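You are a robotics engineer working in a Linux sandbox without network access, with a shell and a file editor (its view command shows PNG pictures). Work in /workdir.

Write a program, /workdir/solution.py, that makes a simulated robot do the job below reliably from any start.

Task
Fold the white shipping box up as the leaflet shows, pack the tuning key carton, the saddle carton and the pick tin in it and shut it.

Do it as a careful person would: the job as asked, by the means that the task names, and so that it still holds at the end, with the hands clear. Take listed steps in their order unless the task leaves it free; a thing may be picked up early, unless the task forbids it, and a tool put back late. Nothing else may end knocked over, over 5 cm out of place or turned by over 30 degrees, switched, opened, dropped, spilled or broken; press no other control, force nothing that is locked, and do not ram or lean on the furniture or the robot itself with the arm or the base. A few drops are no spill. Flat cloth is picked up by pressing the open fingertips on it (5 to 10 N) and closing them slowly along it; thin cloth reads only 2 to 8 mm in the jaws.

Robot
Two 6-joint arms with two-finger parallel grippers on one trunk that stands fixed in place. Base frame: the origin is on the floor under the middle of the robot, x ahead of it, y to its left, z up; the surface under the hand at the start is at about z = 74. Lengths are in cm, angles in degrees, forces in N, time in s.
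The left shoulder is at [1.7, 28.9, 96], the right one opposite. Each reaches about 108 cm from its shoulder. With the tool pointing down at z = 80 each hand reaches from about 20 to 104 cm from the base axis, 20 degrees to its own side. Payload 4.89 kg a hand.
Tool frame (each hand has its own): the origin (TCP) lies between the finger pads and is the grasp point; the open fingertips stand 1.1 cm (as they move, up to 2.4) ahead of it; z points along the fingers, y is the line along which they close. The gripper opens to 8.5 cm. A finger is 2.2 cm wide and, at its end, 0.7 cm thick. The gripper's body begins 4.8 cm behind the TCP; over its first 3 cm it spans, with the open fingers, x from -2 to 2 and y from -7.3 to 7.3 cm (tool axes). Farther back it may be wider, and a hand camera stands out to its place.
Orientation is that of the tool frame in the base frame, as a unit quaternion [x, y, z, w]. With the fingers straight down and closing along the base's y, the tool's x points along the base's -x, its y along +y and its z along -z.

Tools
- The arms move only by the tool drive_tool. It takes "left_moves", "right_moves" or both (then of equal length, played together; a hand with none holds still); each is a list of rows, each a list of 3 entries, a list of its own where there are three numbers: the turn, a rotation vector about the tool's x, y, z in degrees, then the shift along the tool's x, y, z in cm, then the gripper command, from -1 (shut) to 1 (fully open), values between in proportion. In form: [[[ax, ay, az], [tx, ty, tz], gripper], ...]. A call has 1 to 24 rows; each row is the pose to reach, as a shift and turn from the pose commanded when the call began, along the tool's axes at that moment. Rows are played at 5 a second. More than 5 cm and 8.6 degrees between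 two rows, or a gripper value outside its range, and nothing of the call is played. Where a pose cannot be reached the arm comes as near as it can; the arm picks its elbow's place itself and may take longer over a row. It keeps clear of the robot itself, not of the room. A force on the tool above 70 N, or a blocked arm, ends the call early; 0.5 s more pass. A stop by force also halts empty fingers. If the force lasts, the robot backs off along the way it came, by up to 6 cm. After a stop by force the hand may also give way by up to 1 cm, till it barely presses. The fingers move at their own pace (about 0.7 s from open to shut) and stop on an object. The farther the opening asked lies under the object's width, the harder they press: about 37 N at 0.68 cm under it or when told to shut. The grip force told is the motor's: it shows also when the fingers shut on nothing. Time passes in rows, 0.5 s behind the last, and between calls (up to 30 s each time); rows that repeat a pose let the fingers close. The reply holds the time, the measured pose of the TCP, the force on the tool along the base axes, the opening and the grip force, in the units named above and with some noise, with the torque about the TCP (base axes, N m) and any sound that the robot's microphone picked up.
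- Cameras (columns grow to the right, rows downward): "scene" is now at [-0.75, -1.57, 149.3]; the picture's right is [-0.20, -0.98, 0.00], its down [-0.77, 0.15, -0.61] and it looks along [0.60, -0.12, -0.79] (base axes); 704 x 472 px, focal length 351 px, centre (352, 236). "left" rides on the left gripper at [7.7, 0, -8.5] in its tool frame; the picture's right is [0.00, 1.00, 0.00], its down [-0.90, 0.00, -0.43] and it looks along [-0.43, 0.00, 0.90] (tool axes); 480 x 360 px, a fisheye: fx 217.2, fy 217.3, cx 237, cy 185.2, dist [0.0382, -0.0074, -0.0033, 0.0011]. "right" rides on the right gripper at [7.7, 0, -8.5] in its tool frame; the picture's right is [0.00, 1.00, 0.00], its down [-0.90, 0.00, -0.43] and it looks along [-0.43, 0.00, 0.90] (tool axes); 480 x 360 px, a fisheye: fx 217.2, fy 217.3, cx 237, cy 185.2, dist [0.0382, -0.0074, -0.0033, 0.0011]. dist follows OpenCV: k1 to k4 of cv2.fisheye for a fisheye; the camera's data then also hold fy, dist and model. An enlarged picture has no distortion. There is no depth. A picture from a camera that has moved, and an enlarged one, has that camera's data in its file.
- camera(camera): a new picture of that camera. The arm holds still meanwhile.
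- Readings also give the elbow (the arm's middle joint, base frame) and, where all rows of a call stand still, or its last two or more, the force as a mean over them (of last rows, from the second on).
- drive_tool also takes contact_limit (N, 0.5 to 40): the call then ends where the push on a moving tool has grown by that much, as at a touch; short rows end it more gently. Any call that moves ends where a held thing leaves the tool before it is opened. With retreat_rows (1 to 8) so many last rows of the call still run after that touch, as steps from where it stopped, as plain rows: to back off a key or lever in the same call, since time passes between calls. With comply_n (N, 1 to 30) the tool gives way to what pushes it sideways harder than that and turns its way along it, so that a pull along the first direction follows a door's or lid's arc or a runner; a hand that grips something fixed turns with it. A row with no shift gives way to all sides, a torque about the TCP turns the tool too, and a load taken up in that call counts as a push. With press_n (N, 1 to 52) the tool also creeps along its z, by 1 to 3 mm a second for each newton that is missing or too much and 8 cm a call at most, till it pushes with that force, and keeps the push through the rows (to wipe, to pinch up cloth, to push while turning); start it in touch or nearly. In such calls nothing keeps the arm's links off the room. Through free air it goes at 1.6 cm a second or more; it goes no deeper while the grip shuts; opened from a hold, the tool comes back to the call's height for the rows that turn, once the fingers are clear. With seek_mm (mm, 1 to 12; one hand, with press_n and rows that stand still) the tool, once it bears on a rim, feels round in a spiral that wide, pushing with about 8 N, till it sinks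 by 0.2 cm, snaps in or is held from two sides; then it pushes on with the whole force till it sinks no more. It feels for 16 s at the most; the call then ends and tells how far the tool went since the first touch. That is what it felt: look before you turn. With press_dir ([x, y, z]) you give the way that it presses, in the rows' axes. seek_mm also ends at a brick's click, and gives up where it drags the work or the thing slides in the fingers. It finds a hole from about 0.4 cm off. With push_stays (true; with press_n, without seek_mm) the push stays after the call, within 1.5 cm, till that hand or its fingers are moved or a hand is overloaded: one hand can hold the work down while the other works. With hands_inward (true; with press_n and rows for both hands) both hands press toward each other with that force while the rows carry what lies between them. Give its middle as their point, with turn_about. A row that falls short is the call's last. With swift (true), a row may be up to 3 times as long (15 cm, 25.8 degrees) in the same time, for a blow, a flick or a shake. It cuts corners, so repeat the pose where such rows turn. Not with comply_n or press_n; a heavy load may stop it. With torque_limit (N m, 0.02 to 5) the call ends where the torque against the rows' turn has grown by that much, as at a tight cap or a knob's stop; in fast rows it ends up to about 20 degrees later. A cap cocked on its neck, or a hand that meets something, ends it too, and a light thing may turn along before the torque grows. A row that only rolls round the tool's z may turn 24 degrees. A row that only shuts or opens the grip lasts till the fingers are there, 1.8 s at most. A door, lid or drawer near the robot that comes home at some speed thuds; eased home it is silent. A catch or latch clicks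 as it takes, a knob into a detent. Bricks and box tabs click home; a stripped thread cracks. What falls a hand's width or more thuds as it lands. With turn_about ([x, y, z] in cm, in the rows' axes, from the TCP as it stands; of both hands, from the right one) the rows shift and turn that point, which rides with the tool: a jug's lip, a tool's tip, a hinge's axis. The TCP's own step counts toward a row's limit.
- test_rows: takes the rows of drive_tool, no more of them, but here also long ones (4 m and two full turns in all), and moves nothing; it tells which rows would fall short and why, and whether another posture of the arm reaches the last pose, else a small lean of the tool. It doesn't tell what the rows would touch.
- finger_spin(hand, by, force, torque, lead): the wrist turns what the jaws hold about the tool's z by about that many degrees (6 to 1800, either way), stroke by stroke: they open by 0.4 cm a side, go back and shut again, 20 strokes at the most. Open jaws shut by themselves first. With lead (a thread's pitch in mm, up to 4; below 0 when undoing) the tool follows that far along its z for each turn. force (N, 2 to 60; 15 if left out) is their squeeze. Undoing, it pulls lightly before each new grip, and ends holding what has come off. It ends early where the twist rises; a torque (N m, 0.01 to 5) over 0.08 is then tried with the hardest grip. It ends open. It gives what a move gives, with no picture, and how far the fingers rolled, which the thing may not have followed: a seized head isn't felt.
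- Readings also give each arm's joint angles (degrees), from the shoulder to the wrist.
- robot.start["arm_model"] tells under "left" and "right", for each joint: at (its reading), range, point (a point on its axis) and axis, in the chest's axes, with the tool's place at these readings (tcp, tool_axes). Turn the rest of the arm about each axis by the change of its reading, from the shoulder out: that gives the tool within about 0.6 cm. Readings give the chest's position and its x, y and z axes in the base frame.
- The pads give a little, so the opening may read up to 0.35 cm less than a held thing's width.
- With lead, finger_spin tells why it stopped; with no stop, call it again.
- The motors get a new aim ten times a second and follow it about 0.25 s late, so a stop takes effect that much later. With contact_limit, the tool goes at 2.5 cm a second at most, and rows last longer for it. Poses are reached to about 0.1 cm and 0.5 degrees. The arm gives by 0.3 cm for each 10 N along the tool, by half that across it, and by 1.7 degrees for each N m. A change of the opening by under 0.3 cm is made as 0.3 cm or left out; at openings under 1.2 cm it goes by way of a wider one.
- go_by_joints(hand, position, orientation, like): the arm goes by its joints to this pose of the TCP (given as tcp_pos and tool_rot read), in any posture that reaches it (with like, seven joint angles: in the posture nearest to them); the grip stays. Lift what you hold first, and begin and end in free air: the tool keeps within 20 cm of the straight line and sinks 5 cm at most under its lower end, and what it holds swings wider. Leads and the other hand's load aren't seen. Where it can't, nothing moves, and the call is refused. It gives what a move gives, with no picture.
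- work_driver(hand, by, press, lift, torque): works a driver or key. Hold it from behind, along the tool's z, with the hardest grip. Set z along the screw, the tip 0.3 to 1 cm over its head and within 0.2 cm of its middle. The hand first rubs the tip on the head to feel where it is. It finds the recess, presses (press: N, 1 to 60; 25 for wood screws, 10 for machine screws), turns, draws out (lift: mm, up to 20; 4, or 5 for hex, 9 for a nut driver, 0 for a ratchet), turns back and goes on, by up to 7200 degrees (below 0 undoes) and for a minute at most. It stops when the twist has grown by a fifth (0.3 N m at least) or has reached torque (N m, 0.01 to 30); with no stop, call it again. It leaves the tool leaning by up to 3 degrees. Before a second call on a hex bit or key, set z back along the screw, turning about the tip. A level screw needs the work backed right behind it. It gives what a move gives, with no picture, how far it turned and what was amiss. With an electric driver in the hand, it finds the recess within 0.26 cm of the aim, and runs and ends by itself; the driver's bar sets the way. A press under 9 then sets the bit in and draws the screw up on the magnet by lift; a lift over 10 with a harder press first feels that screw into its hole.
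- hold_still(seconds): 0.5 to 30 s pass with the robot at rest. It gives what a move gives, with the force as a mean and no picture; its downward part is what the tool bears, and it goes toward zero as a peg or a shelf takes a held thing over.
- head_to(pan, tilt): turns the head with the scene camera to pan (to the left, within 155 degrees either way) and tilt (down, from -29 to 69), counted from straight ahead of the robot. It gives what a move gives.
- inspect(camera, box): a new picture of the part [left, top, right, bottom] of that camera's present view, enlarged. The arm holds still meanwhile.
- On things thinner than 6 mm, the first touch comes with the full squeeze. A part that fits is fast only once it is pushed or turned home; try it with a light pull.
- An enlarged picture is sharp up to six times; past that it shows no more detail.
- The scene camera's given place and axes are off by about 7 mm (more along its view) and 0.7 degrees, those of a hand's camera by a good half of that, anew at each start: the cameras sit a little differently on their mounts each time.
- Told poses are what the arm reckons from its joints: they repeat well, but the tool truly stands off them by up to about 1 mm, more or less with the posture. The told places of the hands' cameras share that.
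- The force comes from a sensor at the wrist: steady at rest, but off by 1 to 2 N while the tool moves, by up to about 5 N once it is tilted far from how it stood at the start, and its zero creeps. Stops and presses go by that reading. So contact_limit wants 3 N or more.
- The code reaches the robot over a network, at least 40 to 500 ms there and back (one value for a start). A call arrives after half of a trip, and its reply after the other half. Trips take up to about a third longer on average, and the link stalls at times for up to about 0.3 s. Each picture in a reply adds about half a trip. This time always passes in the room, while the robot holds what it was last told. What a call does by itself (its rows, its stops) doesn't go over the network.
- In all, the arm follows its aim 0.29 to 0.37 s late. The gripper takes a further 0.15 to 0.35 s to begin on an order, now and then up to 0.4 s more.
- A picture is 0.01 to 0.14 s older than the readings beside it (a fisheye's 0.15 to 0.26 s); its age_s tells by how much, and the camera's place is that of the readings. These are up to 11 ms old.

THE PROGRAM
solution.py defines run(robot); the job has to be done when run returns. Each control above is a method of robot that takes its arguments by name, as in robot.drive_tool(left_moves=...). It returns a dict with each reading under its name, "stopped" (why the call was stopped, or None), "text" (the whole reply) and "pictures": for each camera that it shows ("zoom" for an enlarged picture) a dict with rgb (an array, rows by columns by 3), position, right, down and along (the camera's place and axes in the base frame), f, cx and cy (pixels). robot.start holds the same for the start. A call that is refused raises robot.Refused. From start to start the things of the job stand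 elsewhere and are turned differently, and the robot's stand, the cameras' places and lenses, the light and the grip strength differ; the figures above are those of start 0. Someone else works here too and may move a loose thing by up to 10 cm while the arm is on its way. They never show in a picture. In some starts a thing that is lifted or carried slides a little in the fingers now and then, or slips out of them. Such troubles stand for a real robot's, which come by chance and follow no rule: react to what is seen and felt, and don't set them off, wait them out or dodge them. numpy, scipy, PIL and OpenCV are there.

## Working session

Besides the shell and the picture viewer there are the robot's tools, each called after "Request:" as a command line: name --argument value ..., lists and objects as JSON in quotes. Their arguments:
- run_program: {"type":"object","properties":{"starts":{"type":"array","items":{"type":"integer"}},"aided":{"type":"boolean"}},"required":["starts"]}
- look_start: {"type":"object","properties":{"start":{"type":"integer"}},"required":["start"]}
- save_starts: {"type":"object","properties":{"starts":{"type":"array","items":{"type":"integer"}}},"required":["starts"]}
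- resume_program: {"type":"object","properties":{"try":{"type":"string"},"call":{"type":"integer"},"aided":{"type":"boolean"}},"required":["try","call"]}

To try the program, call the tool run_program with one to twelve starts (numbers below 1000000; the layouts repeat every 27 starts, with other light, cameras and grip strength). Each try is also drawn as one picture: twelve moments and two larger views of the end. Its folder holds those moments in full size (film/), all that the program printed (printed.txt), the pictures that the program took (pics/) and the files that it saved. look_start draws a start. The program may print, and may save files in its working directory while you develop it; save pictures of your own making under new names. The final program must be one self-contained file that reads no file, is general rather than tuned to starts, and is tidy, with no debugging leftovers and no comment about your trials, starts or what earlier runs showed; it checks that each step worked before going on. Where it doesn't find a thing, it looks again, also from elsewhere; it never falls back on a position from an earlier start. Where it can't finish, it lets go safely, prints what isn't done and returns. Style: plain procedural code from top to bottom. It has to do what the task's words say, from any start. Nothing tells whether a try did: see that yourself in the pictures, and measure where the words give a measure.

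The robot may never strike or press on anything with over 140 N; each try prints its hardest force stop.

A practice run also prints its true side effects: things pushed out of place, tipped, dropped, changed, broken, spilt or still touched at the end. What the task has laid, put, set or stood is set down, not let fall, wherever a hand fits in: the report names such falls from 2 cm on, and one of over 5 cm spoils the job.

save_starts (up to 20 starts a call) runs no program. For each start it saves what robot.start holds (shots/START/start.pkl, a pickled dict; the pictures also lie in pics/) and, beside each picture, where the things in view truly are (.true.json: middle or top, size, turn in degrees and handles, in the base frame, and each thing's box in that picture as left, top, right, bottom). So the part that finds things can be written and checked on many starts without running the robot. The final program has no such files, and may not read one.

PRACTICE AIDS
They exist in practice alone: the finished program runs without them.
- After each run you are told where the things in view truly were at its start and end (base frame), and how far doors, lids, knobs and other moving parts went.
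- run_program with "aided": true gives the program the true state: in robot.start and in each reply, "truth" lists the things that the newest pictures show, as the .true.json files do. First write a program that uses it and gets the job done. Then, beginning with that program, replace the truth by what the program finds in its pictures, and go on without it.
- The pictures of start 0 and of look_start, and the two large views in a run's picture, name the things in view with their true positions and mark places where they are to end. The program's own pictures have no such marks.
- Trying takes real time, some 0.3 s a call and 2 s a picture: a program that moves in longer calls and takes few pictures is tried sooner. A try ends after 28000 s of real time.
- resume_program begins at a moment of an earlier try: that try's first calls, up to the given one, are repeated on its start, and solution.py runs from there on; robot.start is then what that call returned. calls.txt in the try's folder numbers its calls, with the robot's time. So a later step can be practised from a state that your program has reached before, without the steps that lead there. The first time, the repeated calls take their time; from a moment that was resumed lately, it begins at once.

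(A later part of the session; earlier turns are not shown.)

Request:
run_program --starts '[1000,1013,1026,1039,1052,1065,1078,1091,1104,1117,1130,1143]'

```text
start 1000: the program ran to its end; ended at 854 s after 465 calls; force stops 0; side effects: none; picture: runs/056_start1000/film.png
truly, at the start (base frame, cm): white shipping box middle [58.8, -9.7, 74.1], turned 172.0 degrees; tuning key carton middle [43.0, 4.2, 75.2], turned 114.0 degrees; white shipping box inside top [58.8, -9.9, 74.3], turned 172.0 degrees; saddle carton middle [67.4, 16.8, 75.0], turned 165.0 degrees; pick tin middle [78.7, 15.8, 74.9], turned -1.0 degrees; box leaflet middle [87.9, -15.5, 87.3], turned -92.0 degrees; white shipping box left back ear middle [68.2, -21.3, 74.1], turned to 0.0 degrees (shut 90.0, open 0.0); folded yellow t-shirt middle [55.2, 35.5, 77.1], turned -89.0 degrees; white shipping box left lid wing middle [65.8, -31.3, 74.1], turned to 0.0 degrees (shut 90.0, open 0.0); white shipping box left side middle [69.6, -11.1, 74.1], turned to -0.0 degrees (shut 90.0, open 0.0); folded yellow t-shirt middle [55.5, 35.9, 75.0], turned -91.0 degrees; white shipping box back wall middle [57.5, -19.9, 74.1], turned to -0.0 degrees (shut 90.0, open 0.0); white shipping box lid middle [56.2, -29.6, 74.1], turned to 0.0 degrees (shut 90.0, open 0.0); white shipping box inner wall middle [61.0, 6.4, 74.1], turned to -0.0 degrees (shut 90.0, open 0.0); white shipping box left front ear middle [70.9, -1.0, 74.1], turned to -0.0 degrees (shut 90.0, open 0.0); white shipping box wall top middle [60.6, 3.5, 74.1], turned to -0.0 degrees (shut 90.0, open 0.0)
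truly, at the end (base frame, cm): white shipping box lid middle [53.8, -17.8, 79.6], turned to 90.9 degrees (shut 90.0, open 0.0); white shipping box right lid wing middle [46.1, -17.1, 77.6], turned to 89.4 degrees (shut 90.0, open 0.0); white shipping box wall top middle [54.1, -9.8, 79.5], turned to 87.6 degrees (shut 90.0, open 0.0); white shipping box right side middle [45.7, -16.8, 76.8], turned to 89.9 degrees (shut 90.0, open 0.0); white shipping box lid flap middle [54.1, -10.6, 77.6], turned to 88.6 degrees (shut 90.0, open 0.0); white shipping box inner wall middle [54.1, -10.1, 76.9], turned to 91.6 degrees (shut 90.0, open 0.0); white shipping box front wall middle [54.1, -9.4, 76.8], turned to 89.5 degrees (shut 90.0, open 0.0); white shipping box back wall middle [53.5, -24.9, 76.8], turned to 87.5 degrees (shut 90.0, open 0.0); white shipping box left side middle [62.0, -17.4, 76.8], turned to 89.8 degrees (shut 90.0, open 0.0); black power plug middle [54.4, -63.0, 74.6], turned -90.0 degrees; black power plug middle [54.4, -59.4, 74.6], turned -90.0 degrees; black power plug middle [54.4, -56.2, 74.6], turned -90.0 degrees; black power plug middle [54.4, -52.6, 74.6], turned -90.0 degrees; black power plug middle [54.4, -49.4, 74.6], turned -90.0 degrees; black power plug middle [54.4, -45.8, 74.6], turned -90.0 degrees; black power lead middle [64.9, -61.2, 74.3]
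truly, parts that move: white shipping box left back ear turns from 90 (shut) to 0 (open) degrees: 0 at the start, -51.3 to 146.8 on the way, 89.5 at the end; white shipping box left lid wing turns from 90 (shut) to 0 (open) degrees: 0 at the start, 0 to 151.3 on the way, 89.3 at the end; white shipping box left side turns from 90 (shut) to 0 (open) degrees: -0 at the start, -0 to 152.7 on the way, 89.8 at the end; white shipping box back wall turns from 90 (shut) to 0 (open) degrees: -0 at the start, -0 to 90.5 on the way, 87.5 at the end; white shipping box lid turns from 90 (shut) to 0 (open) degrees: 0 at the start, -2.7 to 90.9 on the way, 90.9 at the end; white shipping box inner wall turns from 90 (shut) to 0 (open) degrees: -0 at the start, -0 to 108.8 on the way, 91.6 at the end; white shipping box left front ear turns from 90 (shut) to 0 (open) degrees: -0 at the start, -51.4 to 147.8 on the way, 89.6 at the end; white shipping box wall top turns from 90 (shut) to 0 (open) degrees: -0 at the start, -0 to 97.9 on the way, 87.6 at the end
The box is folded, packed and shut.

start 1013: the program ran to its end; ended at 1001 s after 474 calls; force stops 0; side effects: none; picture: runs/056_start1013/film.png
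truly, at the start (base frame, cm): white shipping box middle [64.5, -7.1, 74.1], turned 171.0 degrees; tuning key carton middle [57.5, 13.6, 75.2], turned 46.0 degrees; white shipping box inside top [64.4, -7.3, 74.3], turned 171.0 degrees; saddle carton middle [93.2, 15.5, 75.0], turned -165.0 degrees; pick tin middle [81.5, 15.8, 74.9], turned 103.0 degrees; folded yellow t-shirt middle [65.2, 35.5, 77.1], turned -89.0 degrees; folded yellow t-shirt middle [65.5, 35.9, 75.0], turned -91.0 degrees; white shipping box left lid wing middle [70.7, -28.9, 74.1], turned to 0.0 degrees (shut 90.0, open 0.0); white shipping box left back ear middle [73.4, -19.0, 74.1], turned to 0.0 degrees (shut 90.0, open 0.0); white shipping box lid middle [61.1, -27.0, 74.1], turned to 0.0 degrees (shut 90.0, open 0.0); white shipping box back wall middle [62.8, -17.3, 74.1], turned to -0.0 degrees (shut 90.0, open 0.0); white shipping box lid flap middle [59.6, -36.2, 74.1], turned to 0.0 degrees (shut 90.0, open 0.0); white shipping box left side middle [75.1, -8.9, 74.1], turned to -0.0 degrees (shut 90.0, open 0.0); white shipping box right lid wing middle [51.5, -25.7, 74.1], turned to 0.0 degrees (shut 90.0, open 0.0); black power plug middle [64.4, -45.8, 74.6], turned -90.0 degrees; black power lead middle [74.9, -47.6, 74.3]
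truly, at the end (base frame, cm): white shipping box lid middle [53.8, -17.6, 79.6], turned to 91.3 degrees (shut 90.0, open 0.0); white shipping box right lid wing middle [46.1, -16.9, 77.6], turned to 89.3 degrees (shut 90.0, open 0.0); white shipping box wall top middle [54.2, -9.5, 79.5], turned to 88.5 degrees (shut 90.0, open 0.0); white shipping box right side middle [45.7, -16.5, 76.8], turned to 90.3 degrees (shut 90.0, open 0.0); white shipping box lid flap middle [54.2, -10.4, 77.5], turned to 88.3 degrees (shut 90.0, open 0.0); white shipping box inner wall middle [54.2, -9.9, 76.9], turned to 90.7 degrees (shut 90.0, open 0.0); white shipping box back wall middle [53.5, -24.7, 76.8], turned to 87.5 degrees (shut 90.0, open 0.0); white shipping box front wall middle [54.2, -9.2, 76.8], turned to 89.5 degrees (shut 90.0, open 0.0); white shipping box left side middle [62.0, -17.3, 76.8], turned to 89.9 degrees (shut 90.0, open 0.0); black power plug middle [64.4, -63.0, 74.6], turned -90.0 degrees; black power plug middle [64.4, -59.4, 74.6], turned -90.0 degrees; black power plug middle [64.4, -56.2, 74.6], turned -90.0 degrees; black power plug middle [64.4, -52.6, 74.6], turned -90.0 degrees; black power plug middle [64.4, -49.4, 74.6], turned -90.0 degrees; black power plug middle [64.4, -45.8, 74.6], turned -90.0 degrees; black power lead middle [74.9, -61.2, 74.3]
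truly, parts that move: white shipping box left lid wing turns from 90 (shut) to 0 (open) degrees: 0 at the start, 0 to 150.5 on the way, 89.3 at the end; white shipping box left back ear turns from 90 (shut) to 0 (open) degrees: 0 at the start, -49 to 146.4 on the way, 89.5 at the end; white shipping box lid turns from 90 (shut) to 0 (open) degrees: 0 at the start, -2.1 to 91.3 on the way, 91.3 at the end; white shipping box back wall turns from 90 (shut) to 0 (open) degrees: -0 at the start, -0 to 90.5 on the way, 87.5 at the end; white shipping box lid flap turns from 90 (shut) to 0 (open) degrees: 0 at the start, -28.7 to 99.1 on the way, 88.3 at the end; white shipping box left side turns from 90 (shut) to 0 (open) degrees: -0 at the start, -0 to 152 on the way, 89.9 at the end; white shipping box right lid wing turns from 90 (shut) to 0 (open) degrees: 0 at the start, 0 to 150.5 on the way, 89.3 at the end; white shipping box right front ear turns from 90 (shut) to 0 (open) degrees: -0 at the start, -49.7 to 146.4 on the way, 89.6 at the end
The box is folded, packed and shut.

start 1026: the program ran to its end; ended at 953 s after 475 calls; force stops 0; side effects: none; picture: runs/056_start1026/film.png
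truly, at the start (base frame, cm): white shipping box middle [58.6, -21.7, 74.1], turned 139.0 degrees; tuning key carton middle [64.3, 5.1, 75.2], turned -39.0 degrees; white shipping box inside top [58.5, -21.8, 74.3], turned 139.0 degrees; saddle carton middle [49.3, 3.9, 75.0], turned 115.0 degrees; pick tin middle [78.4, 16.6, 74.9], turned -131.0 degrees; white shipping box left back ear middle [60.1, -36.5, 74.1], turned to 0.0 degrees (shut 90.0, open 0.0); white shipping box left side middle [66.8, -28.8, 74.1], turned to -0.0 degrees (shut 90.0, open 0.0); folded yellow t-shirt middle [55.2, 30.5, 77.1], turned -89.0 degrees; white shipping box left lid wing middle [52.6, -43.5, 74.1], turned to 0.0 degrees (shut 90.0, open 0.0); white shipping box back wall middle [51.8, -29.5, 74.1], turned to -0.0 degrees (shut 90.0, open 0.0); black power lead middle [65.0, -52.6, 74.3]; black power plug middle [54.4, -50.8, 74.6], turned -90.0 degrees; white shipping box left front ear middle [73.5, -21.0, 74.1], turned to -0.0 degrees (shut 90.0, open 0.0); folded yellow t-shirt middle [55.5, 31.0, 75.0], turned -91.0 degrees; white shipping box lid middle [45.4, -36.9, 74.1], turned to 0.0 degrees (shut 90.0, open 0.0); black power plug middle [54.4, -54.4, 74.6], turned -90.0 degrees
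truly, at the end (base frame, cm): white shipping box lid middle [53.9, -17.7, 79.7], turned to 90.4 degrees (shut 90.0, open 0.0); white shipping box right lid wing middle [46.3, -17.0, 77.7], turned to 89.5 degrees (shut 90.0, open 0.0); white shipping box wall top middle [54.3, -9.6, 79.5], turned to 87.9 degrees (shut 90.0, open 0.0); white shipping box right side middle [45.8, -16.7, 76.8], turned to 89.9 degrees (shut 90.0, open 0.0); white shipping box lid flap middle [54.2, -10.5, 77.8], turned to 89.0 degrees (shut 90.0, open 0.0); white shipping box inner wall middle [54.2, -10.0, 76.9], turned to 91.3 degrees (shut 90.0, open 0.0); white shipping box front wall middle [54.3, -9.3, 76.8], turned to 89.5 degrees (shut 90.0, open 0.0); white shipping box back wall middle [53.7, -24.8, 76.8], turned to 87.5 degrees (shut 90.0, open 0.0); white shipping box left side middle [62.1, -17.3, 76.8], turned to 89.8 degrees (shut 90.0, open 0.0); black power plug middle [54.5, -64.4, 74.6], turned -90.0 degrees; black power plug middle [54.5, -61.2, 74.6], turned -90.0 degrees; black power plug middle [54.5, -68.0, 74.6], turned -90.0 degrees; black power plug middle [54.5, -57.6, 74.6], turned -90.0 degrees; black power plug middle [54.4, -54.4, 74.6], turned -90.0 degrees; black power plug middle [54.5, -50.8, 74.6], turned -90.0 degrees; black power lead middle [65.0, -66.2, 74.3]
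truly, parts that move: white shipping box left back ear turns from 90 (shut) to 0 (open) degrees: 0 at the start, -49.6 to 146 on the way, 89.5 at the end; white shipping box left side turns from 90 (shut) to 0 (open) degrees: -0 at the start, -0 to 152.2 on the way, 89.8 at the end; white shipping box left lid wing turns from 90 (shut) to 0 (open) degrees: 0 at the start, 0 to 150.9 on the way, 89.4 at the end; white shipping box back wall turns from 90 (shut) to 0 (open) degrees: -0 at the start, -0 to 90.5 on the way, 87.5 at the end; white shipping box left front ear turns from 90 (shut) to 0 (open) degrees: -0 at the start, -49.7 to 145.2 on the way, 89.6 at the end; white shipping box lid turns from 90 (shut) to 0 (open) degrees: 0 at the start, -1.4 to 90.4 on the way, 90.4 at the end; white shipping box lid flap turns from 90 (shut) to 0 (open) degrees: 0 at the start, -30.4 to 98.4 on the way, 89 at the end; white shipping box right front ear turns from 90 (shut) to 0 (open) degrees: -0 at the start, -45.2 to 146.8 on the way, 89.6 at the end
The box is folded, packed and shut.

start 1039: the program ran to its end; ended at 760 s after 415 calls; force stops 0; side effects: none; picture: runs/056_start1039/film.png
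truly, at the start (base frame, cm): white shipping box middle [55.5, -12.3, 74.1], turned 149.0 degrees; tuning key carton middle [54.8, 15.5, 75.2], turned -9.0 degrees; white shipping box inside top [55.4, -12.5, 74.3], turned 149.0 degrees; saddle carton middle [68.9, 18.0, 75.0], turned 157.0 degrees; pick tin middle [80.5, 12.1, 74.9], turned -26.0 degrees; folded yellow t-shirt middle [55.2, 35.5, 77.1], turned -89.0 degrees; folded yellow t-shirt middle [55.5, 35.9, 75.0], turned -91.0 degrees; white shipping box left back ear middle [59.6, -26.6, 74.1], turned to 0.0 degrees (shut 90.0, open 0.0); white shipping box back wall middle [50.2, -21.2, 74.1], turned to -0.0 degrees (shut 90.0, open 0.0); white shipping box left side middle [64.8, -17.8, 74.1], turned to -0.0 degrees (shut 90.0, open 0.0); white shipping box left lid wing middle [53.4, -34.9, 74.1], turned to 0.0 degrees (shut 90.0, open 0.0); white shipping box lid middle [45.2, -29.6, 74.1], turned to 0.0 degrees (shut 90.0, open 0.0); white shipping box right back ear middle [41.0, -15.6, 74.1], turned to 0.0 degrees (shut 90.0, open 0.0); white shipping box left front ear middle [70.0, -9.0, 74.1], turned to -0.0 degrees (shut 90.0, open 0.0); white shipping box right side middle [46.2, -6.8, 74.1], turned to -0.0 degrees (shut 90.0, open 0.0); white shipping box front wall middle [60.7, -3.4, 74.1], turned to -0.0 degrees (shut 90.0, open 0.0)
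truly, at the end (base frame, cm): white shipping box lid middle [53.9, -17.5, 79.5], turned to 91.8 degrees (shut 90.0, open 0.0); white shipping box right lid wing middle [46.2, -16.9, 77.5], turned to 89.0 degrees (shut 90.0, open 0.0); white shipping box wall top middle [54.2, -9.4, 79.5], turned to 86.9 degrees (shut 90.0, open 0.0); white shipping box right side middle [45.8, -16.5, 76.8], turned to 90.1 degrees (shut 90.0, open 0.0); white shipping box lid flap middle [54.2, -10.3, 77.4], turned to 87.8 degrees (shut 90.0, open 0.0); white shipping box inner wall middle [54.2, -9.8, 76.9], turned to 92.3 degrees (shut 90.0, open 0.0); white shipping box back wall middle [53.7, -24.5, 76.8], turned to 87.6 degrees (shut 90.0, open 0.0); white shipping box front wall middle [54.2, -9.1, 76.8], turned to 89.5 degrees (shut 90.0, open 0.0); white shipping box left side middle [62.1, -17.0, 76.8], turned to 89.8 degrees (shut 90.0, open 0.0); black power plug middle [54.4, -63.0, 74.6], turned -90.0 degrees; black power plug middle [54.4, -59.4, 74.6], turned -90.0 degrees; black power plug middle [54.4, -56.2, 74.6], turned -90.0 degrees; black power plug middle [54.4, -52.6, 74.6], turned -90.0 degrees; black power plug middle [54.4, -49.4, 74.6], turned -90.0 degrees; black power plug middle [54.4, -45.8, 74.6], turned -90.0 degrees; black power lead middle [64.9, -61.2, 74.3]
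truly, parts that move: white shipping box left back ear turns from 90 (shut) to 0 (open) degrees: 0 at the start, -51.6 to 146.2 on the way, 89.5 at the end; white shipping box back wall turns from 90 (shut) to 0 (open) degrees: -0 at the start, -0 to 90.5 on the way, 87.6 at the end; white shipping box left side turns from 90 (shut) to 0 (open) degrees: -0 at the start, -0 to 152.7 on the way, 89.8 at the end; white shipping box left lid wing turns from 90 (shut) to 0 (open) degrees: 0 at the start, 0 to 151 on the way, 89.1 at the end; white shipping box lid turns from 90 (shut) to 0 (open) degrees: 0 at the start, -1.8 to 91.8 on the way, 91.8 at the end; white shipping box right back ear turns from 90 (shut) to 0 (open) degrees: 0 at the start, -49.8 to 147.5 on the way, 89.5 at the end; white shipping box left front ear turns from 90 (shut) to 0 (open) degrees: -0 at the start, -51.6 to 147.5 on the way, 89.6 at the end; white shipping box right side turns from 90 (shut) to 0 (open) degrees: -0 at the start, -0 to 152.2 on the way, 90.1 at the end
The box is folded, packed and shut.

start 1052: the program ran to its end; ended at 906 s after 514 calls; force stops 0; side effects: none; picture: runs/056_start1052/film.png
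truly, at the start (base frame, cm): white shipping box middle [60.9, -14.7, 74.1], turned 77.0 degrees; tuning key carton middle [56.7, 6.1, 75.2], turned 105.0 degrees; white shipping box inside top [60.8, -14.7, 74.3], turned 77.0 degrees; saddle carton middle [82.7, -2.5, 75.0], turned -56.0 degrees; pick tin middle [84.1, 6.6, 74.9], turned -150.0 degrees; white shipping box left front ear middle [68.6, -27.5, 74.1], turned to -0.0 degrees (shut 90.0, open 0.0); white shipping box left side middle [58.6, -25.3, 74.1], turned to -0.0 degrees (shut 90.0, open 0.0); folded yellow t-shirt middle [60.2, 25.5, 77.1], turned -89.0 degrees; white shipping box left back ear middle [48.6, -23.0, 74.1], turned to 0.0 degrees (shut 90.0, open 0.0); white shipping box front wall middle [71.0, -17.0, 74.1], turned to -0.0 degrees (shut 90.0, open 0.0); folded yellow t-shirt middle [60.5, 26.0, 75.0], turned -91.0 degrees; white shipping box wall top middle [73.9, -17.6, 74.1], turned to -0.0 degrees (shut 90.0, open 0.0); white shipping box inner wall middle [76.8, -18.3, 74.1], turned to -0.0 degrees (shut 90.0, open 0.0); black power plug middle [59.4, -55.8, 74.6], turned -90.0 degrees; box leaflet middle [92.3, -30.2, 87.3], turned -88.0 degrees; white shipping box back wall middle [50.9, -12.4, 74.1], turned to -0.0 degrees (shut 90.0, open 0.0)
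truly, at the end (base frame, cm): white shipping box lid middle [54.0, -17.6, 79.5], turned to 92.0 degrees (shut 90.0, open 0.0); white shipping box right lid wing middle [46.3, -17.0, 77.5], turned to 89.3 degrees (shut 90.0, open 0.0); white shipping box wall top middle [54.3, -9.6, 79.5], turned to 86.7 degrees (shut 90.0, open 0.0); white shipping box right side middle [45.9, -16.6, 76.8], turned to 89.6 degrees (shut 90.0, open 0.0); white shipping box lid flap middle [54.3, -10.4, 77.4], turned to 87.7 degrees (shut 90.0, open 0.0); white shipping box inner wall middle [54.3, -10.0, 76.9], turned to 92.5 degrees (shut 90.0, open 0.0); white shipping box front wall middle [54.3, -9.3, 76.8], turned to 89.5 degrees (shut 90.0, open 0.0); white shipping box back wall middle [53.7, -24.7, 76.8], turned to 87.6 degrees (shut 90.0, open 0.0); white shipping box left side middle [62.2, -17.3, 76.8], turned to 89.8 degrees (shut 90.0, open 0.0); black power plug middle [59.5, -62.6, 74.6], turned -90.0 degrees; black power plug middle [59.5, -66.2, 74.6], turned -90.0 degrees; black power plug middle [59.5, -59.4, 74.6], turned -90.0 degrees; black power plug middle [59.5, -69.4, 74.6], turned -90.0 degrees; black power plug middle [59.4, -55.8, 74.6], turned -90.0 degrees; black power plug middle [59.5, -73.0, 74.6], turned -90.0 degrees; black power lead middle [70.0, -64.4, 74.3]
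truly, parts that move: white shipping box left front ear turns from 90 (shut) to 0 (open) degrees: -0 at the start, -52.4 to 147 on the way, 89.6 at the end; white shipping box left side turns from 90 (shut) to 0 (open) degrees: -0 at the start, -0 to 153 on the way, 89.8 at the end; white shipping box left back ear turns from 90 (shut) to 0 (open) degrees: 0 at the start, -52.4 to 146.9 on the way, 89.5 at the end; white shipping box front wall turns from 90 (shut) to 0 (open) degrees: -0 at the start, -0 to 90.4 on the way, 89.5 at the end; white shipping box wall top turns from 90 (shut) to 0 (open) degrees: -0 at the start, -0 to 97.8 on the way, 86.7 at the end; white shipping box inner wall turns from 90 (shut) to 0 (open) degrees: -0 at the start, -0 to 108.4 on the way, 92.5 at the end; white shipping box back wall turns from 90 (shut) to 0 (open) degrees: -0 at the start, -0 to 90.5 on the way, 87.6 at the end; white shipping box right back ear turns from 90 (shut) to 0 (open) degrees: 0 at the start, -51.8 to 146.1 on the way, 89.5 at the end
The box is folded, packed and shut.

start 1065: the program ran to its end; ended at 980 s after 507 calls; force stops 0; side effects: none; picture: runs/056_start1065/film.png
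truly, at the start (base frame, cm): white shipping box middle [65.1, -21.6, 74.1], turned 122.0 degrees; tuning key carton middle [49.9, 4.1, 75.2], turned -148.0 degrees; white shipping box inside top [65.0, -21.7, 74.3], turned 122.0 degrees; saddle carton middle [59.9, 3.7, 75.0], turned 53.0 degrees; pick tin middle [75.3, 5.6, 74.9], turned -124.0 degrees; white shipping box back wall middle [56.4, -27.0, 74.1], turned to -0.0 degrees (shut 90.0, open 0.0); white shipping box lid middle [48.0, -32.2, 74.1], turned to 0.0 degrees (shut 90.0, open 0.0); white shipping box left back ear middle [62.1, -36.1, 74.1], turned to 0.0 degrees (shut 90.0, open 0.0); white shipping box left lid wing middle [52.9, -40.6, 74.1], turned to 0.0 degrees (shut 90.0, open 0.0); white shipping box right back ear middle [50.7, -17.8, 74.1], turned to 0.0 degrees (shut 90.0, open 0.0); white shipping box right lid wing middle [42.6, -24.1, 74.1], turned to 0.0 degrees (shut 90.0, open 0.0); white shipping box left side middle [70.8, -30.8, 74.1], turned to -0.0 degrees (shut 90.0, open 0.0); white shipping box lid flap middle [40.1, -37.1, 74.1], turned to 0.0 degrees (shut 90.0, open 0.0); folded yellow t-shirt middle [65.2, 25.5, 77.1], turned -89.0 degrees; white shipping box right side middle [59.4, -12.4, 74.1], turned to -0.0 degrees (shut 90.0, open 0.0); folded yellow t-shirt middle [65.5, 25.9, 75.0], turned -91.0 degrees
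truly, at the end (base frame, cm): white shipping box lid middle [53.8, -17.7, 79.4], turned to 92.6 degrees (shut 90.0, open 0.0); white shipping box right lid wing middle [46.0, -17.1, 77.4], turned to 89.0 degrees (shut 90.0, open 0.0); white shipping box wall top middle [54.1, -9.6, 79.5], turned to 86.6 degrees (shut 90.0, open 0.0); white shipping box right side middle [45.6, -16.7, 76.8], turned to 90.0 degrees (shut 90.0, open 0.0); white shipping box lid flap middle [54.0, -10.5, 77.2], turned to 87.1 degrees (shut 90.0, open 0.0); white shipping box inner wall middle [54.0, -10.0, 76.9], turned to 92.6 degrees (shut 90.0, open 0.0); white shipping box front wall middle [54.1, -9.3, 76.8], turned to 89.5 degrees (shut 90.0, open 0.0); white shipping box back wall middle [53.5, -24.7, 76.8], turned to 87.6 degrees (shut 90.0, open 0.0); white shipping box left side middle [61.9, -17.3, 76.8], turned to 90.2 degrees (shut 90.0, open 0.0); black power plug middle [64.4, -62.6, 74.6], turned -90.0 degrees; black power plug middle [64.4, -66.2, 74.6], turned -90.0 degrees; black power plug middle [64.4, -59.4, 74.6], turned -90.0 degrees; black power plug middle [64.4, -69.4, 74.6], turned -90.0 degrees; black power plug middle [64.4, -55.8, 74.6], turned -90.0 degrees; black power plug middle [64.4, -73.0, 74.6], turned -90.0 degrees; black power lead middle [74.9, -64.4, 74.3]
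truly, parts that move: white shipping box back wall turns from 90 (shut) to 0 (open) degrees: -0 at the start, -0 to 90.5 on the way, 87.6 at the end; white shipping box lid turns from 90 (shut) to 0 (open) degrees: 0 at the start, -1.4 to 92.6 on the way, 92.6 at the end; white shipping box left back ear turns from 90 (shut) to 0 (open) degrees: 0 at the start, -50.9 to 147.8 on the way, 89.5 at the end; white shipping box left lid wing turns from 90 (shut) to 0 (open) degrees: 0 at the start, -0.1 to 151.7 on the way, 89.6 at the end; white shipping box right back ear turns from 90 (shut) to 0 (open) degrees: 0 at the start, -54.9 to 148.2 on the way, 89.5 at the end; white shipping box right lid wing turns from 90 (shut) to 0 (open) degrees: 0 at the start, 0 to 150.6 on the way, 89 at the end; white shipping box left side turns from 90 (shut) to 0 (open) degrees: -0 at the start, -0 to 152.5 on the way, 90.2 at the end; white shipping box lid flap turns from 90 (shut) to 0 (open) degrees: 0 at the start, -29.7 to 99.5 on the way, 87.1 at the end
The box is folded, packed and shut.

start 1078: the program ran to its end; ended at 958 s after 482 calls; force stops 0; side effects: none; picture: runs/056_start1078/film.png
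truly, at the start (base frame, cm): white shipping box middle [62.4, -5.5, 74.1], turned 153.0 degrees; tuning key carton middle [60.9, 19.1, 75.2], turned 23.0 degrees; white shipping box inside top [62.4, -5.6, 74.3], turned 153.0 degrees; saddle carton middle [89.6, 21.7, 75.0], turned -128.0 degrees; pick tin middle [79.1, 20.4, 74.9], turned 148.0 degrees; folded yellow t-shirt middle [60.2, 40.5, 77.1], turned -89.0 degrees; folded yellow t-shirt middle [60.5, 40.9, 75.0], turned -91.0 degrees; white shipping box back wall middle [57.7, -14.7, 74.1], turned to -0.0 degrees (shut 90.0, open 0.0); white shipping box left back ear middle [67.4, -19.5, 74.1], turned to 0.0 degrees (shut 90.0, open 0.0); white shipping box lid middle [53.3, -23.4, 74.1], turned to 0.0 degrees (shut 90.0, open 0.0); white shipping box left lid wing middle [61.8, -28.1, 74.1], turned to 0.0 degrees (shut 90.0, open 0.0); white shipping box left side middle [72.1, -10.4, 74.1], turned to -0.0 degrees (shut 90.0, open 0.0); white shipping box right back ear middle [48.2, -9.7, 74.1], turned to 0.0 degrees (shut 90.0, open 0.0); white shipping box right lid wing middle [44.5, -19.3, 74.1], turned to 0.0 degrees (shut 90.0, open 0.0); white shipping box lid flap middle [49.1, -31.7, 74.1], turned to 0.0 degrees (shut 90.0, open 0.0); white shipping box right side middle [52.8, -0.5, 74.1], turned to -0.0 degrees (shut 90.0, open 0.0)
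truly, at the end (base frame, cm): white shipping box lid middle [54.1, -17.5, 79.6], turned to 90.9 degrees (shut 90.0, open 0.0); white shipping box right lid wing middle [46.4, -17.0, 77.6], turned to 89.8 degrees (shut 90.0, open 0.0); white shipping box wall top middle [54.3, -9.5, 79.5], turned to 88.1 degrees (shut 90.0, open 0.0); white shipping box right side middle [45.9, -16.6, 76.8], turned to 89.9 degrees (shut 90.0, open 0.0); white shipping box lid flap middle [54.2, -10.3, 77.6], turned to 88.6 degrees (shut 90.0, open 0.0); white shipping box inner wall middle [54.3, -9.9, 76.9], turned to 91.1 degrees (shut 90.0, open 0.0); white shipping box front wall middle [54.3, -9.1, 76.8], turned to 89.5 degrees (shut 90.0, open 0.0); white shipping box back wall middle [53.9, -24.6, 76.8], turned to 87.5 degrees (shut 90.0, open 0.0); white shipping box left side middle [62.3, -17.0, 76.8], turned to 89.6 degrees (shut 90.0, open 0.0); black power plug middle [59.4, -58.0, 74.6], turned -90.0 degrees; black power plug middle [59.4, -54.4, 74.6], turned -90.0 degrees; black power plug middle [59.4, -51.2, 74.6], turned -90.0 degrees; black power plug middle [59.4, -47.6, 74.6], turned -90.0 degrees; black power plug middle [59.4, -40.8, 74.6], turned -90.0 degrees; black power plug middle [59.4, -44.4, 74.6], turned -90.0 degrees; black power lead middle [69.9, -56.2, 74.3]
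truly, parts that move: white shipping box back wall turns from 90 (shut) to 0 (open) degrees: -0 at the start, -0 to 90.5 on the way, 87.5 at the end; white shipping box left back ear turns from 90 (shut) to 0 (open) degrees: 0 at the start, -51.7 to 145.7 on the way, 89.5 at the end; white shipping box lid turns from 90 (shut) to 0 (open) degrees: 0 at the start, -1.8 to 90.9 on the way, 90.9 at the end; white shipping box left lid wing turns from 90 (shut) to 0 (open) degrees: 0 at the start, 0 to 150.9 on the way, 89.3 at the end; white shipping box left side turns from 90 (shut) to 0 (open) degrees: -0 at the start, -0 to 152.8 on the way, 89.6 at the end; white shipping box right back ear turns from 90 (shut) to 0 (open) degrees: 0 at the start, -51.9 to 149.5 on the way, 89.5 at the end; white shipping box right lid wing turns from 90 (shut) to 0 (open) degrees: 0 at the start, 0 to 151.7 on the way, 89.8 at the end; white shipping box lid flap turns from 90 (shut) to 0 (open) degrees: 0 at the start, -29.1 to 99.5 on the way, 88.6 at the end
The box is folded, packed and shut.

start 1091: the program ran to its end; ended at 810 s after 418 calls; force stops 0; side effects: none; picture: runs/056_start1091/film.png
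truly, at the start (base frame, cm): white shipping box middle [53.9, -26.1, 74.1], turned 172.0 degrees; tuning key carton middle [43.4, -5.8, 75.2], turned -64.0 degrees; white shipping box inside top [53.8, -26.2, 74.3], turned 172.0 degrees; saddle carton middle [78.2, -5.7, 75.0], turned -2.0 degrees; pick tin middle [68.8, 0.3, 74.9], turned 97.0 degrees; white shipping box left back ear middle [63.2, -37.6, 74.1], turned to 0.0 degrees (shut 90.0, open 0.0); white shipping box left lid wing middle [60.8, -47.6, 74.1], turned to 0.0 degrees (shut 90.0, open 0.0); white shipping box back wall middle [52.5, -36.3, 74.1], turned to -0.0 degrees (shut 90.0, open 0.0); white shipping box lid middle [51.2, -46.0, 74.1], turned to 0.0 degrees (shut 90.0, open 0.0); white shipping box left side middle [64.6, -27.5, 74.1], turned to -0.0 degrees (shut 90.0, open 0.0); white shipping box lid flap middle [50.0, -55.3, 74.1], turned to 0.0 degrees (shut 90.0, open 0.0); white shipping box right back ear middle [41.8, -34.8, 74.1], turned to 0.0 degrees (shut 90.0, open 0.0); white shipping box right lid wing middle [41.5, -45.1, 74.1], turned to 0.0 degrees (shut 90.0, open 0.0); box leaflet middle [86.0, -32.0, 87.3], turned -95.0 degrees; black power plug middle [54.5, -60.8, 74.6], turned -90.0 degrees; black power lead middle [65.0, -62.6, 74.3]
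truly, at the end (base frame, cm): white shipping box lid middle [55.9, -20.7, 79.8], turned to 90.0 degrees (shut 90.0, open 0.0); white shipping box right lid wing middle [48.2, -20.0, 77.8], turned to 89.3 degrees (shut 90.0, open 0.0); white shipping box wall top middle [56.2, -12.6, 79.5], turned to 86.7 degrees (shut 90.0, open 0.0); white shipping box right side middle [47.8, -19.7, 76.8], turned to 90.0 degrees (shut 90.0, open 0.0); white shipping box lid flap middle [56.1, -13.5, 77.9], turned to 89.3 degrees (shut 90.0, open 0.0); white shipping box inner wall middle [56.2, -13.0, 76.9], turned to 92.5 degrees (shut 90.0, open 0.0); white shipping box front wall middle [56.2, -12.3, 76.8], turned to 89.5 degrees (shut 90.0, open 0.0); white shipping box back wall middle [55.7, -27.8, 76.8], turned to 87.4 degrees (shut 90.0, open 0.0); white shipping box left side middle [64.1, -20.3, 76.8], turned to 90.0 degrees (shut 90.0, open 0.0); black power plug middle [54.5, -64.4, 74.6], turned -90.0 degrees; black power plug middle [54.5, -60.8, 74.6], turned -90.0 degrees; black power plug middle [54.5, -67.6, 74.6], turned -90.0 degrees; black power plug middle [54.5, -71.2, 74.6], turned -90.0 degrees; black power plug middle [54.5, -74.4, 74.6], turned -90.0 degrees; black power plug middle [54.5, -78.0, 74.6], turned -90.0 degrees; black power lead middle [65.0, -62.6, 74.3]
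truly, parts that move: white shipping box left back ear turns from 90 (shut) to 0 (open) degrees: 0 at the start, -60.6 to 147.8 on the way, 89.5 at the end; white shipping box left lid wing turns from 90 (shut) to 0 (open) degrees: 0 at the start, 0 to 151 on the way, 89.2 at the end; white shipping box back wall turns from 90 (shut) to 0 (open) degrees: -0 at the start, -0.2 to 90.5 on the way, 87.4 at the end; white shipping box lid turns from 90 (shut) to 0 (open) degrees: 0 at the start, -1.3 to 90 on the way, 90 at the end; white shipping box left side turns from 90 (shut) to 0 (open) degrees: -0 at the start, -0 to 155.4 on the way, 90 at the end; white shipping box lid flap turns from 90 (shut) to 0 (open) degrees: 0 at the start, -29.3 to 98.1 on the way, 89.3 at the end; white shipping box right back ear turns from 90 (shut) to 0 (open) degrees: 0 at the start, -50.7 to 147.3 on the way, 89.5 at the end; white shipping box right lid wing turns from 90 (shut) to 0 (open) degrees: 0 at the start, 0 to 151.1 on the way, 89.3 at the end
The box is folded, packed and shut.

start 1104: the program ran to its end; ended at 886 s after 484 calls; force stops 0; side effects: none; picture: runs/056_start1104/film.png
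truly, at the start (base frame, cm): white shipping box middle [59.7, -2.8, 74.1], turned -158.0 degrees; tuning key carton middle [71.1, 22.4, 75.2], turned 134.0 degrees; white shipping box inside top [59.8, -3.0, 74.3], turned -158.0 degrees; saddle carton middle [55.3, 22.9, 75.0], turned -41.0 degrees; pick tin middle [88.8, 18.0, 74.9], turned 92.0 degrees; folded yellow t-shirt middle [65.2, 40.6, 77.1], turned -89.0 degrees; folded yellow t-shirt middle [65.5, 41.0, 75.0], turned -91.0 degrees; white shipping box right back ear middle [53.6, -16.4, 74.1], turned to 0.0 degrees (shut 90.0, open 0.0); white shipping box back wall middle [63.6, -12.4, 74.1], turned to -0.0 degrees (shut 90.0, open 0.0); white shipping box right lid wing middle [58.5, -25.5, 74.1], turned to 0.0 degrees (shut 90.0, open 0.0); white shipping box lid middle [67.4, -21.5, 74.1], turned to 0.0 degrees (shut 90.0, open 0.0); white shipping box right side middle [49.7, -6.9, 74.1], turned to -0.0 degrees (shut 90.0, open 0.0); white shipping box left back ear middle [73.6, -8.3, 74.1], turned to 0.0 degrees (shut 90.0, open 0.0); white shipping box left lid wing middle [76.5, -18.1, 74.1], turned to 0.0 degrees (shut 90.0, open 0.0); white shipping box lid flap middle [70.9, -30.1, 74.1], turned to 0.0 degrees (shut 90.0, open 0.0); white shipping box left side middle [69.8, 1.2, 74.1], turned to -0.0 degrees (shut 90.0, open 0.0)
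truly, at the end (base frame, cm): white shipping box lid middle [53.9, -17.9, 79.6], turned to 91.3 degrees (shut 90.0, open 0.0); white shipping box right lid wing middle [46.2, -17.4, 77.6], turned to 89.4 degrees (shut 90.0, open 0.0); white shipping box wall top middle [54.1, -9.9, 79.5], turned to 87.9 degrees (shut 90.0, open 0.0); white shipping box right side middle [45.8, -17.0, 76.8], turned to 90.1 degrees (shut 90.0, open 0.0); white shipping box lid flap middle [54.1, -10.7, 77.5], turned to 88.3 degrees (shut 90.0, open 0.0); white shipping box inner wall middle [54.1, -10.2, 76.9], turned to 91.4 degrees (shut 90.0, open 0.0); white shipping box front wall middle [54.1, -9.5, 76.8], turned to 89.5 degrees (shut 90.0, open 0.0); white shipping box back wall middle [53.8, -25.0, 76.8], turned to 87.5 degrees (shut 90.0, open 0.0); white shipping box left side middle [62.1, -17.4, 76.8], turned to 89.6 degrees (shut 90.0, open 0.0); black power plug middle [64.5, -58.0, 74.6], turned -90.0 degrees; black power plug middle [64.4, -54.4, 74.6], turned -90.0 degrees; black power plug middle [64.4, -51.2, 74.6], turned -90.0 degrees; black power plug middle [64.4, -40.8, 74.6], turned -90.0 degrees; black power plug middle [64.4, -47.6, 74.6], turned -90.0 degrees; black power plug middle [64.4, -44.4, 74.6], turned -90.0 degrees; black power lead middle [75.0, -56.2, 74.3]
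truly, parts that move: white shipping box right back ear turns from 90 (shut) to 0 (open) degrees: 0 at the start, -47.9 to 147.8 on the way, 89.5 at the end; white shipping box back wall turns from 90 (shut) to 0 (open) degrees: -0 at the start, -0 to 90.5 on the way, 87.5 at the end; white shipping box right lid wing turns from 90 (shut) to 0 (open) degrees: 0 at the start, 0 to 151.1 on the way, 89.4 at the end; white shipping box lid turns from 90 (shut) to 0 (open) degrees: 0 at the start, -1.5 to 91.3 on the way, 91.3 at the end; white shipping box right side turns from 90 (shut) to 0 (open) degrees: -0 at the start, -0 to 151.7 on the way, 90.1 at the end; white shipping box left back ear turns from 90 (shut) to 0 (open) degrees: 0 at the start, -49.2 to 146.2 on the way, 89.5 at the end; white shipping box left lid wing turns from 90 (shut) to 0 (open) degrees: 0 at the start, 0 to 150.5 on the way, 89 at the end; white shipping box lid flap turns from 90 (shut) to 0 (open) degrees: 0 at the start, -28.3 to 98.8 on the way, 88.3 at the end
The box is folded, packed and shut.

start 1117: the program ran to its end; ended at 902 s after 450 calls; force stops 0; side effects: none; picture: runs/056_start1117/film.png
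truly, at the start (base frame, cm): white shipping box middle [49.0, -9.0, 74.1], turned 130.0 degrees; tuning key carton middle [88.6, 13.0, 75.2], turned 93.0 degrees; white shipping box inside top [48.8, -9.1, 74.3], turned 130.0 degrees; saddle carton middle [58.7, 17.4, 75.0], turned 164.0 degrees; pick tin middle [69.4, 6.2, 74.9], turned -94.0 degrees; folded yellow t-shirt middle [55.2, 35.5, 77.1], turned -89.0 degrees; folded yellow t-shirt middle [55.5, 35.9, 75.0], turned -91.0 degrees; white shipping box left back ear middle [48.1, -23.8, 74.1], turned to 0.0 degrees (shut 90.0, open 0.0); white shipping box right front ear middle [49.8, 5.9, 74.1], turned to -0.0 degrees (shut 90.0, open 0.0); white shipping box left side middle [55.9, -17.2, 74.1], turned to -0.0 degrees (shut 90.0, open 0.0); white shipping box inner wall middle [61.4, 1.5, 74.1], turned to -0.0 degrees (shut 90.0, open 0.0); white shipping box left lid wing middle [39.6, -29.6, 74.1], turned to 0.0 degrees (shut 90.0, open 0.0); white shipping box wall top middle [59.1, -0.4, 74.1], turned to -0.0 degrees (shut 90.0, open 0.0); white shipping box back wall middle [41.1, -15.6, 74.1], turned to -0.0 degrees (shut 90.0, open 0.0); black power plug middle [54.4, -45.8, 74.6], turned -90.0 degrees; white shipping box front wall middle [56.9, -2.3, 74.1], turned to -0.0 degrees (shut 90.0, open 0.0)
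truly, at the end (base frame, cm): white shipping box lid middle [54.0, -17.8, 79.5], turned to 91.9 degrees (shut 90.0, open 0.0); white shipping box right lid wing middle [46.3, -17.3, 77.5], turned to 88.6 degrees (shut 90.0, open 0.0); white shipping box wall top middle [54.2, -9.8, 79.5], turned to 86.4 degrees (shut 90.0, open 0.0); white shipping box right side middle [45.9, -16.9, 76.8], turned to 89.7 degrees (shut 90.0, open 0.0); white shipping box lid flap middle [54.2, -10.6, 77.4], turned to 87.7 degrees (shut 90.0, open 0.0); white shipping box inner wall middle [54.2, -10.1, 76.9], turned to 92.8 degrees (shut 90.0, open 0.0); white shipping box front wall middle [54.2, -9.4, 76.8], turned to 89.5 degrees (shut 90.0, open 0.0); white shipping box back wall middle [53.9, -24.9, 76.8], turned to 87.6 degrees (shut 90.0, open 0.0); white shipping box left lid wing middle [61.7, -17.6, 77.5], turned to 89.5 degrees (shut 90.0, open 0.0); white shipping box left side middle [62.2, -17.3, 76.8], turned to 89.6 degrees (shut 90.0, open 0.0); black power plug middle [54.4, -63.0, 74.6], turned -90.0 degrees; black power plug middle [54.4, -59.4, 74.6], turned -90.0 degrees; black power plug middle [54.4, -56.2, 74.6], turned -90.0 degrees; black power plug middle [54.4, -52.6, 74.6], turned -90.0 degrees; black power plug middle [54.4, -49.4, 74.6], turned -90.0 degrees; black power plug middle [54.4, -45.8, 74.6], turned -90.0 degrees
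truly, parts that move: white shipping box left back ear turns from 90 (shut) to 0 (open) degrees: 0 at the start, -59.7 to 145.9 on the way, 89.5 at the end; white shipping box right front ear turns from 90 (shut) to 0 (open) degrees: -0 at the start, -53.4 to 145.2 on the way, 89.6 at the end; white shipping box left side turns from 90 (shut) to 0 (open) degrees: -0 at the start, -0 to 155.1 on the way, 89.6 at the end; white shipping box inner wall turns from 90 (shut) to 0 (open) degrees: -0 at the start, -0 to 108.6 on the way, 92.8 at the end; white shipping box left lid wing turns from 90 (shut) to 0 (open) degrees: 0 at the start, -0.1 to 151.6 on the way, 89.5 at the end; white shipping box wall top turns from 90 (shut) to 0 (open) degrees: -0 at the start, -0 to 98 on the way, 86.4 at the end; white shipping box back wall turns from 90 (shut) to 0 (open) degrees: -0 at the start, -0 to 90.5 on the way, 87.6 at the end; white shipping box front wall turns from 90 (shut) to 0 (open) degrees: -0 at the start, -0 to 90.5 on the way, 89.5 at the end
The box is folded, packed and shut.

start 1130: the program ran to its end; ended at 924 s after 452 calls; force stops 0; side effects: none; picture: runs/056_start1130/film.png
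truly, at the start (base frame, cm): white shipping box middle [62.8, -17.7, 74.1], turned 122.0 degrees; tuning key carton middle [53.1, 1.5, 75.2], turned -160.0 degrees; white shipping box inside top [62.6, -17.8, 74.3], turned 122.0 degrees; saddle carton middle [90.0, -2.8, 75.0], turned -97.0 degrees; pick tin middle [80.8, 1.1, 74.9], turned -91.0 degrees; folded yellow t-shirt middle [70.2, 25.5, 77.1], turned -89.0 degrees; folded yellow t-shirt middle [70.5, 25.9, 75.0], turned -91.0 degrees; white shipping box left lid wing middle [50.7, -36.9, 74.1], turned to 0.0 degrees (shut 90.0, open 0.0); white shipping box left back ear middle [59.9, -32.3, 74.1], turned to 0.0 degrees (shut 90.0, open 0.0); white shipping box back wall middle [54.1, -23.2, 74.1], turned to -0.0 degrees (shut 90.0, open 0.0); white shipping box lid middle [45.8, -28.5, 74.1], turned to 0.0 degrees (shut 90.0, open 0.0); white shipping box left side middle [68.6, -26.8, 74.1], turned to -0.0 degrees (shut 90.0, open 0.0); white shipping box lid flap middle [37.9, -33.5, 74.1], turned to 0.0 degrees (shut 90.0, open 0.0); white shipping box right lid wing middle [40.3, -20.5, 74.1], turned to 0.0 degrees (shut 90.0, open 0.0); white shipping box right back ear middle [48.3, -14.1, 74.1], turned to 0.0 degrees (shut 90.0, open 0.0); white shipping box right side middle [57.0, -8.6, 74.1], turned to -0.0 degrees (shut 90.0, open 0.0)
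truly, at the end (base frame, cm): white shipping box lid middle [53.7, -17.9, 79.6], turned to 91.4 degrees (shut 90.0, open 0.0); white shipping box right lid wing middle [46.0, -17.2, 77.6], turned to 89.0 degrees (shut 90.0, open 0.0); white shipping box wall top middle [54.0, -9.8, 79.5], turned to 87.4 degrees (shut 90.0, open 0.0); white shipping box right side middle [45.6, -16.8, 76.8], turned to 90.0 degrees (shut 90.0, open 0.0); white shipping box lid flap middle [54.0, -10.6, 77.5], turned to 88.2 degrees (shut 90.0, open 0.0); white shipping box inner wall middle [54.0, -10.2, 76.9], turned to 91.8 degrees (shut 90.0, open 0.0); white shipping box front wall middle [54.0, -9.5, 76.8], turned to 89.5 degrees (shut 90.0, open 0.0); white shipping box back wall middle [53.4, -24.9, 76.8], turned to 87.5 degrees (shut 90.0, open 0.0); white shipping box left side middle [61.8, -17.5, 76.8], turned to 90.2 degrees (shut 90.0, open 0.0); black power plug middle [69.4, -62.6, 74.6], turned -90.0 degrees; black power plug middle [69.4, -66.2, 74.6], turned -90.0 degrees; black power plug middle [69.4, -59.4, 74.6], turned -90.0 degrees; black power plug middle [69.4, -69.4, 74.6], turned -90.0 degrees; black power plug middle [69.4, -55.8, 74.6], turned -90.0 degrees; black power plug middle [69.4, -73.0, 74.6], turned -90.0 degrees
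truly, parts that move: white shipping box left lid wing turns from 90 (shut) to 0 (open) degrees: 0 at the start, 0 to 151.2 on the way, 89.4 at the end; white shipping box left back ear turns from 90 (shut) to 0 (open) degrees: 0 at the start, -52 to 147.7 on the way, 89.5 at the end; white shipping box back wall turns from 90 (shut) to 0 (open) degrees: -0 at the start, -0 to 90.5 on the way, 87.5 at the end; white shipping box lid turns from 90 (shut) to 0 (open) degrees: 0 at the start, -1.1 to 91.4 on the way, 91.4 at the end; white shipping box left side turns from 90 (shut) to 0 (open) degrees: -0 at the start, -0 to 152.8 on the way, 90.2 at the end; white shipping box lid flap turns from 90 (shut) to 0 (open) degrees: 0 at the start, -30.4 to 99.4 on the way, 88.2 at the end; white shipping box right lid wing turns from 90 (shut) to 0 (open) degrees: 0 at the start, 0 to 150.5 on the way, 89 at the end; white shipping box right back ear turns from 90 (shut) to 0 (open) degrees: 0 at the start, -53.3 to 147.2 on the way, 89.5 at the end
The box is folded, packed and shut.

start 1143: the program ran to its end; ended at 853 s after 451 calls; force stops 0; side effects: none; picture: runs/056_start1143/film.png
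truly, at the start (base frame, cm): white shipping box middle [68.1, -19.3, 74.1], turned 138.0 degrees; tuning key carton middle [63.8, 5.4, 75.2], turned -51.0 degrees; white shipping box inside top [68.0, -19.4, 74.3], turned 138.0 degrees; saddle carton middle [75.4, 6.6, 75.0], turned 55.0 degrees; pick tin middle [88.9, 0.3, 74.9], turned 179.0 degrees; white shipping box left back ear middle [69.4, -34.1, 74.1], turned to 0.0 degrees (shut 90.0, open 0.0); white shipping box left lid wing middle [61.8, -41.0, 74.1], turned to 0.0 degrees (shut 90.0, open 0.0); white shipping box back wall middle [61.2, -27.0, 74.1], turned to -0.0 degrees (shut 90.0, open 0.0); white shipping box lid middle [54.7, -34.4, 74.1], turned to 0.0 degrees (shut 90.0, open 0.0); white shipping box left side middle [76.2, -26.5, 74.1], turned to -0.0 degrees (shut 90.0, open 0.0); white shipping box lid flap middle [48.5, -41.3, 74.1], turned to 0.0 degrees (shut 90.0, open 0.0); folded yellow t-shirt middle [70.2, 25.6, 77.1], turned -89.0 degrees; white shipping box right lid wing middle [47.2, -28.1, 74.1], turned to 0.0 degrees (shut 90.0, open 0.0); white shipping box right back ear middle [53.2, -19.8, 74.1], turned to 0.0 degrees (shut 90.0, open 0.0); black power plug middle [69.4, -55.8, 74.6], turned -90.0 degrees; folded yellow t-shirt middle [70.5, 26.0, 75.0], turned -91.0 degrees
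truly, at the end (base frame, cm): white shipping box lid middle [53.7, -17.7, 79.7], turned to 90.7 degrees (shut 90.0, open 0.0); white shipping box right lid wing middle [46.0, -17.1, 77.7], turned to 88.6 degrees (shut 90.0, open 0.0); white shipping box wall top middle [54.0, -9.7, 79.5], turned to 87.5 degrees (shut 90.0, open 0.0); white shipping box right side middle [45.6, -16.7, 76.8], turned to 90.3 degrees (shut 90.0, open 0.0); white shipping box lid flap middle [54.0, -10.5, 77.7], turned to 88.7 degrees (shut 90.0, open 0.0); white shipping box inner wall middle [54.0, -10.1, 76.9], turned to 91.8 degrees (shut 90.0, open 0.0); white shipping box back wall middle [53.5, -24.8, 76.8], turned to 87.5 degrees (shut 90.0, open 0.0); white shipping box front wall middle [54.1, -9.3, 76.8], turned to 89.5 degrees (shut 90.0, open 0.0); white shipping box left side middle [62.0, -17.3, 76.8], turned to 89.1 degrees (shut 90.0, open 0.0); black power plug middle [69.5, -62.6, 74.6], turned -90.0 degrees; black power plug middle [69.5, -66.2, 74.6], turned -90.0 degrees; black power plug middle [69.5, -59.4, 74.6], turned -90.0 degrees; black power plug middle [69.5, -69.4, 74.6], turned -90.0 degrees; black power plug middle [69.4, -55.8, 74.6], turned -90.0 degrees; black power plug middle [69.5, -73.0, 74.6], turned -90.0 degrees
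truly, parts that move: white shipping box left back ear turns from 90 (shut) to 0 (open) degrees: 0 at the start, -58.1 to 144.1 on the way, 89.4 at the end; white shipping box left lid wing turns from 90 (shut) to 0 (open) degrees: 0 at the start, 0 to 150.4 on the way, 88.9 at the end; white shipping box back wall turns from 90 (shut) to 0 (open) degrees: -0 at the start, -0 to 90.5 on the way, 87.5 at the end; white shipping box lid turns from 90 (shut) to 0 (open) degrees: 0 at the start, -1.3 to 90.7 on the way, 90.7 at the end; white shipping box left side turns from 90 (shut) to 0 (open) degrees: -0 at the start, -0 to 154.6 on the way, 89.1 at the end; white shipping box lid flap turns from 90 (shut) to 0 (open) degrees: 0 at the start, -30.8 to 100.3 on the way, 88.7 at the end; white shipping box right lid wing turns from 90 (shut) to 0 (open) degrees: 0 at the start, 0 to 149.6 on the way, 88.6 at the end; white shipping box right back ear turns from 90 (shut) to 0 (open) degrees: 0 at the start, -51.7 to 149.2 on the way, 89.5 at the end
The box is folded, packed and shut.
```

```bash
cd /workdir && ls runs/056_start1000 && ls runs/056_start1000/pics/*.png | tail -16 | xargs -n1 basename | tr '\n' ' '; tail -3 runs/056_start1000/calls.txt; cat dev/tile.py; ls runs/056_start1000/film
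```

```text
calls.txt
film
film.png
pics
printed.txt
solution.py
448_left.png 451_left.png 454_left.png 455_scene.png 457_left.png 461_left.png 468_left.png 470_left.png 471_scene.png 474_left.png 475_scene.png 486_left.png 487_scene.png 502_left.png 503_scene.png 504_left.png 463 851.4 s drive_tool
464 852.9 s drive_tool
465 854.3 s drive_tool
import sys,glob,cv2,numpy as np,os
# tile.py runprefix cols name name ... (names = prefixes of pictures, or film/NN)
run=glob.glob('/workdir/runs/'+sys.argv[1])[0];cols=int(sys.argv[2]);ims=[]
for n in sys.argv[3:]:
    for f in sorted(glob.glob(f"{run}/{n if '/' in n else 'pics/'+n}*.png")):
        im=cv2.imread(f);s=360/im.shape[0];im=cv2.resize(im,None,fx=s,fy=s,interpolation=cv2.INTER_AREA);c=np.zeros((360,540,3),np.uint8);c[:,:min(540,im.shape[1])]=im[:,:540]
        cv2.putText(c,os.path.basename(f)[:-4],(5,22),0,.7,(0,255,255),2);ims.append(c)
while len(ims)%cols: ims.append(np.zeros_like(ims[0]))
cv2.imwrite('/tmp/a.png',np.vstack([np.hstack(ims[i:i+cols]) for i in range(0,len(ims),cols)]));print(len(ims))
00_0s.png
01_43s.png
02_101s.png
03_142s.png
04_251s.png
05_387s.png
06_516s.png
07_579s.png
08_666s.png
09_731s.png
10_847s.png
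11_854s.png
```

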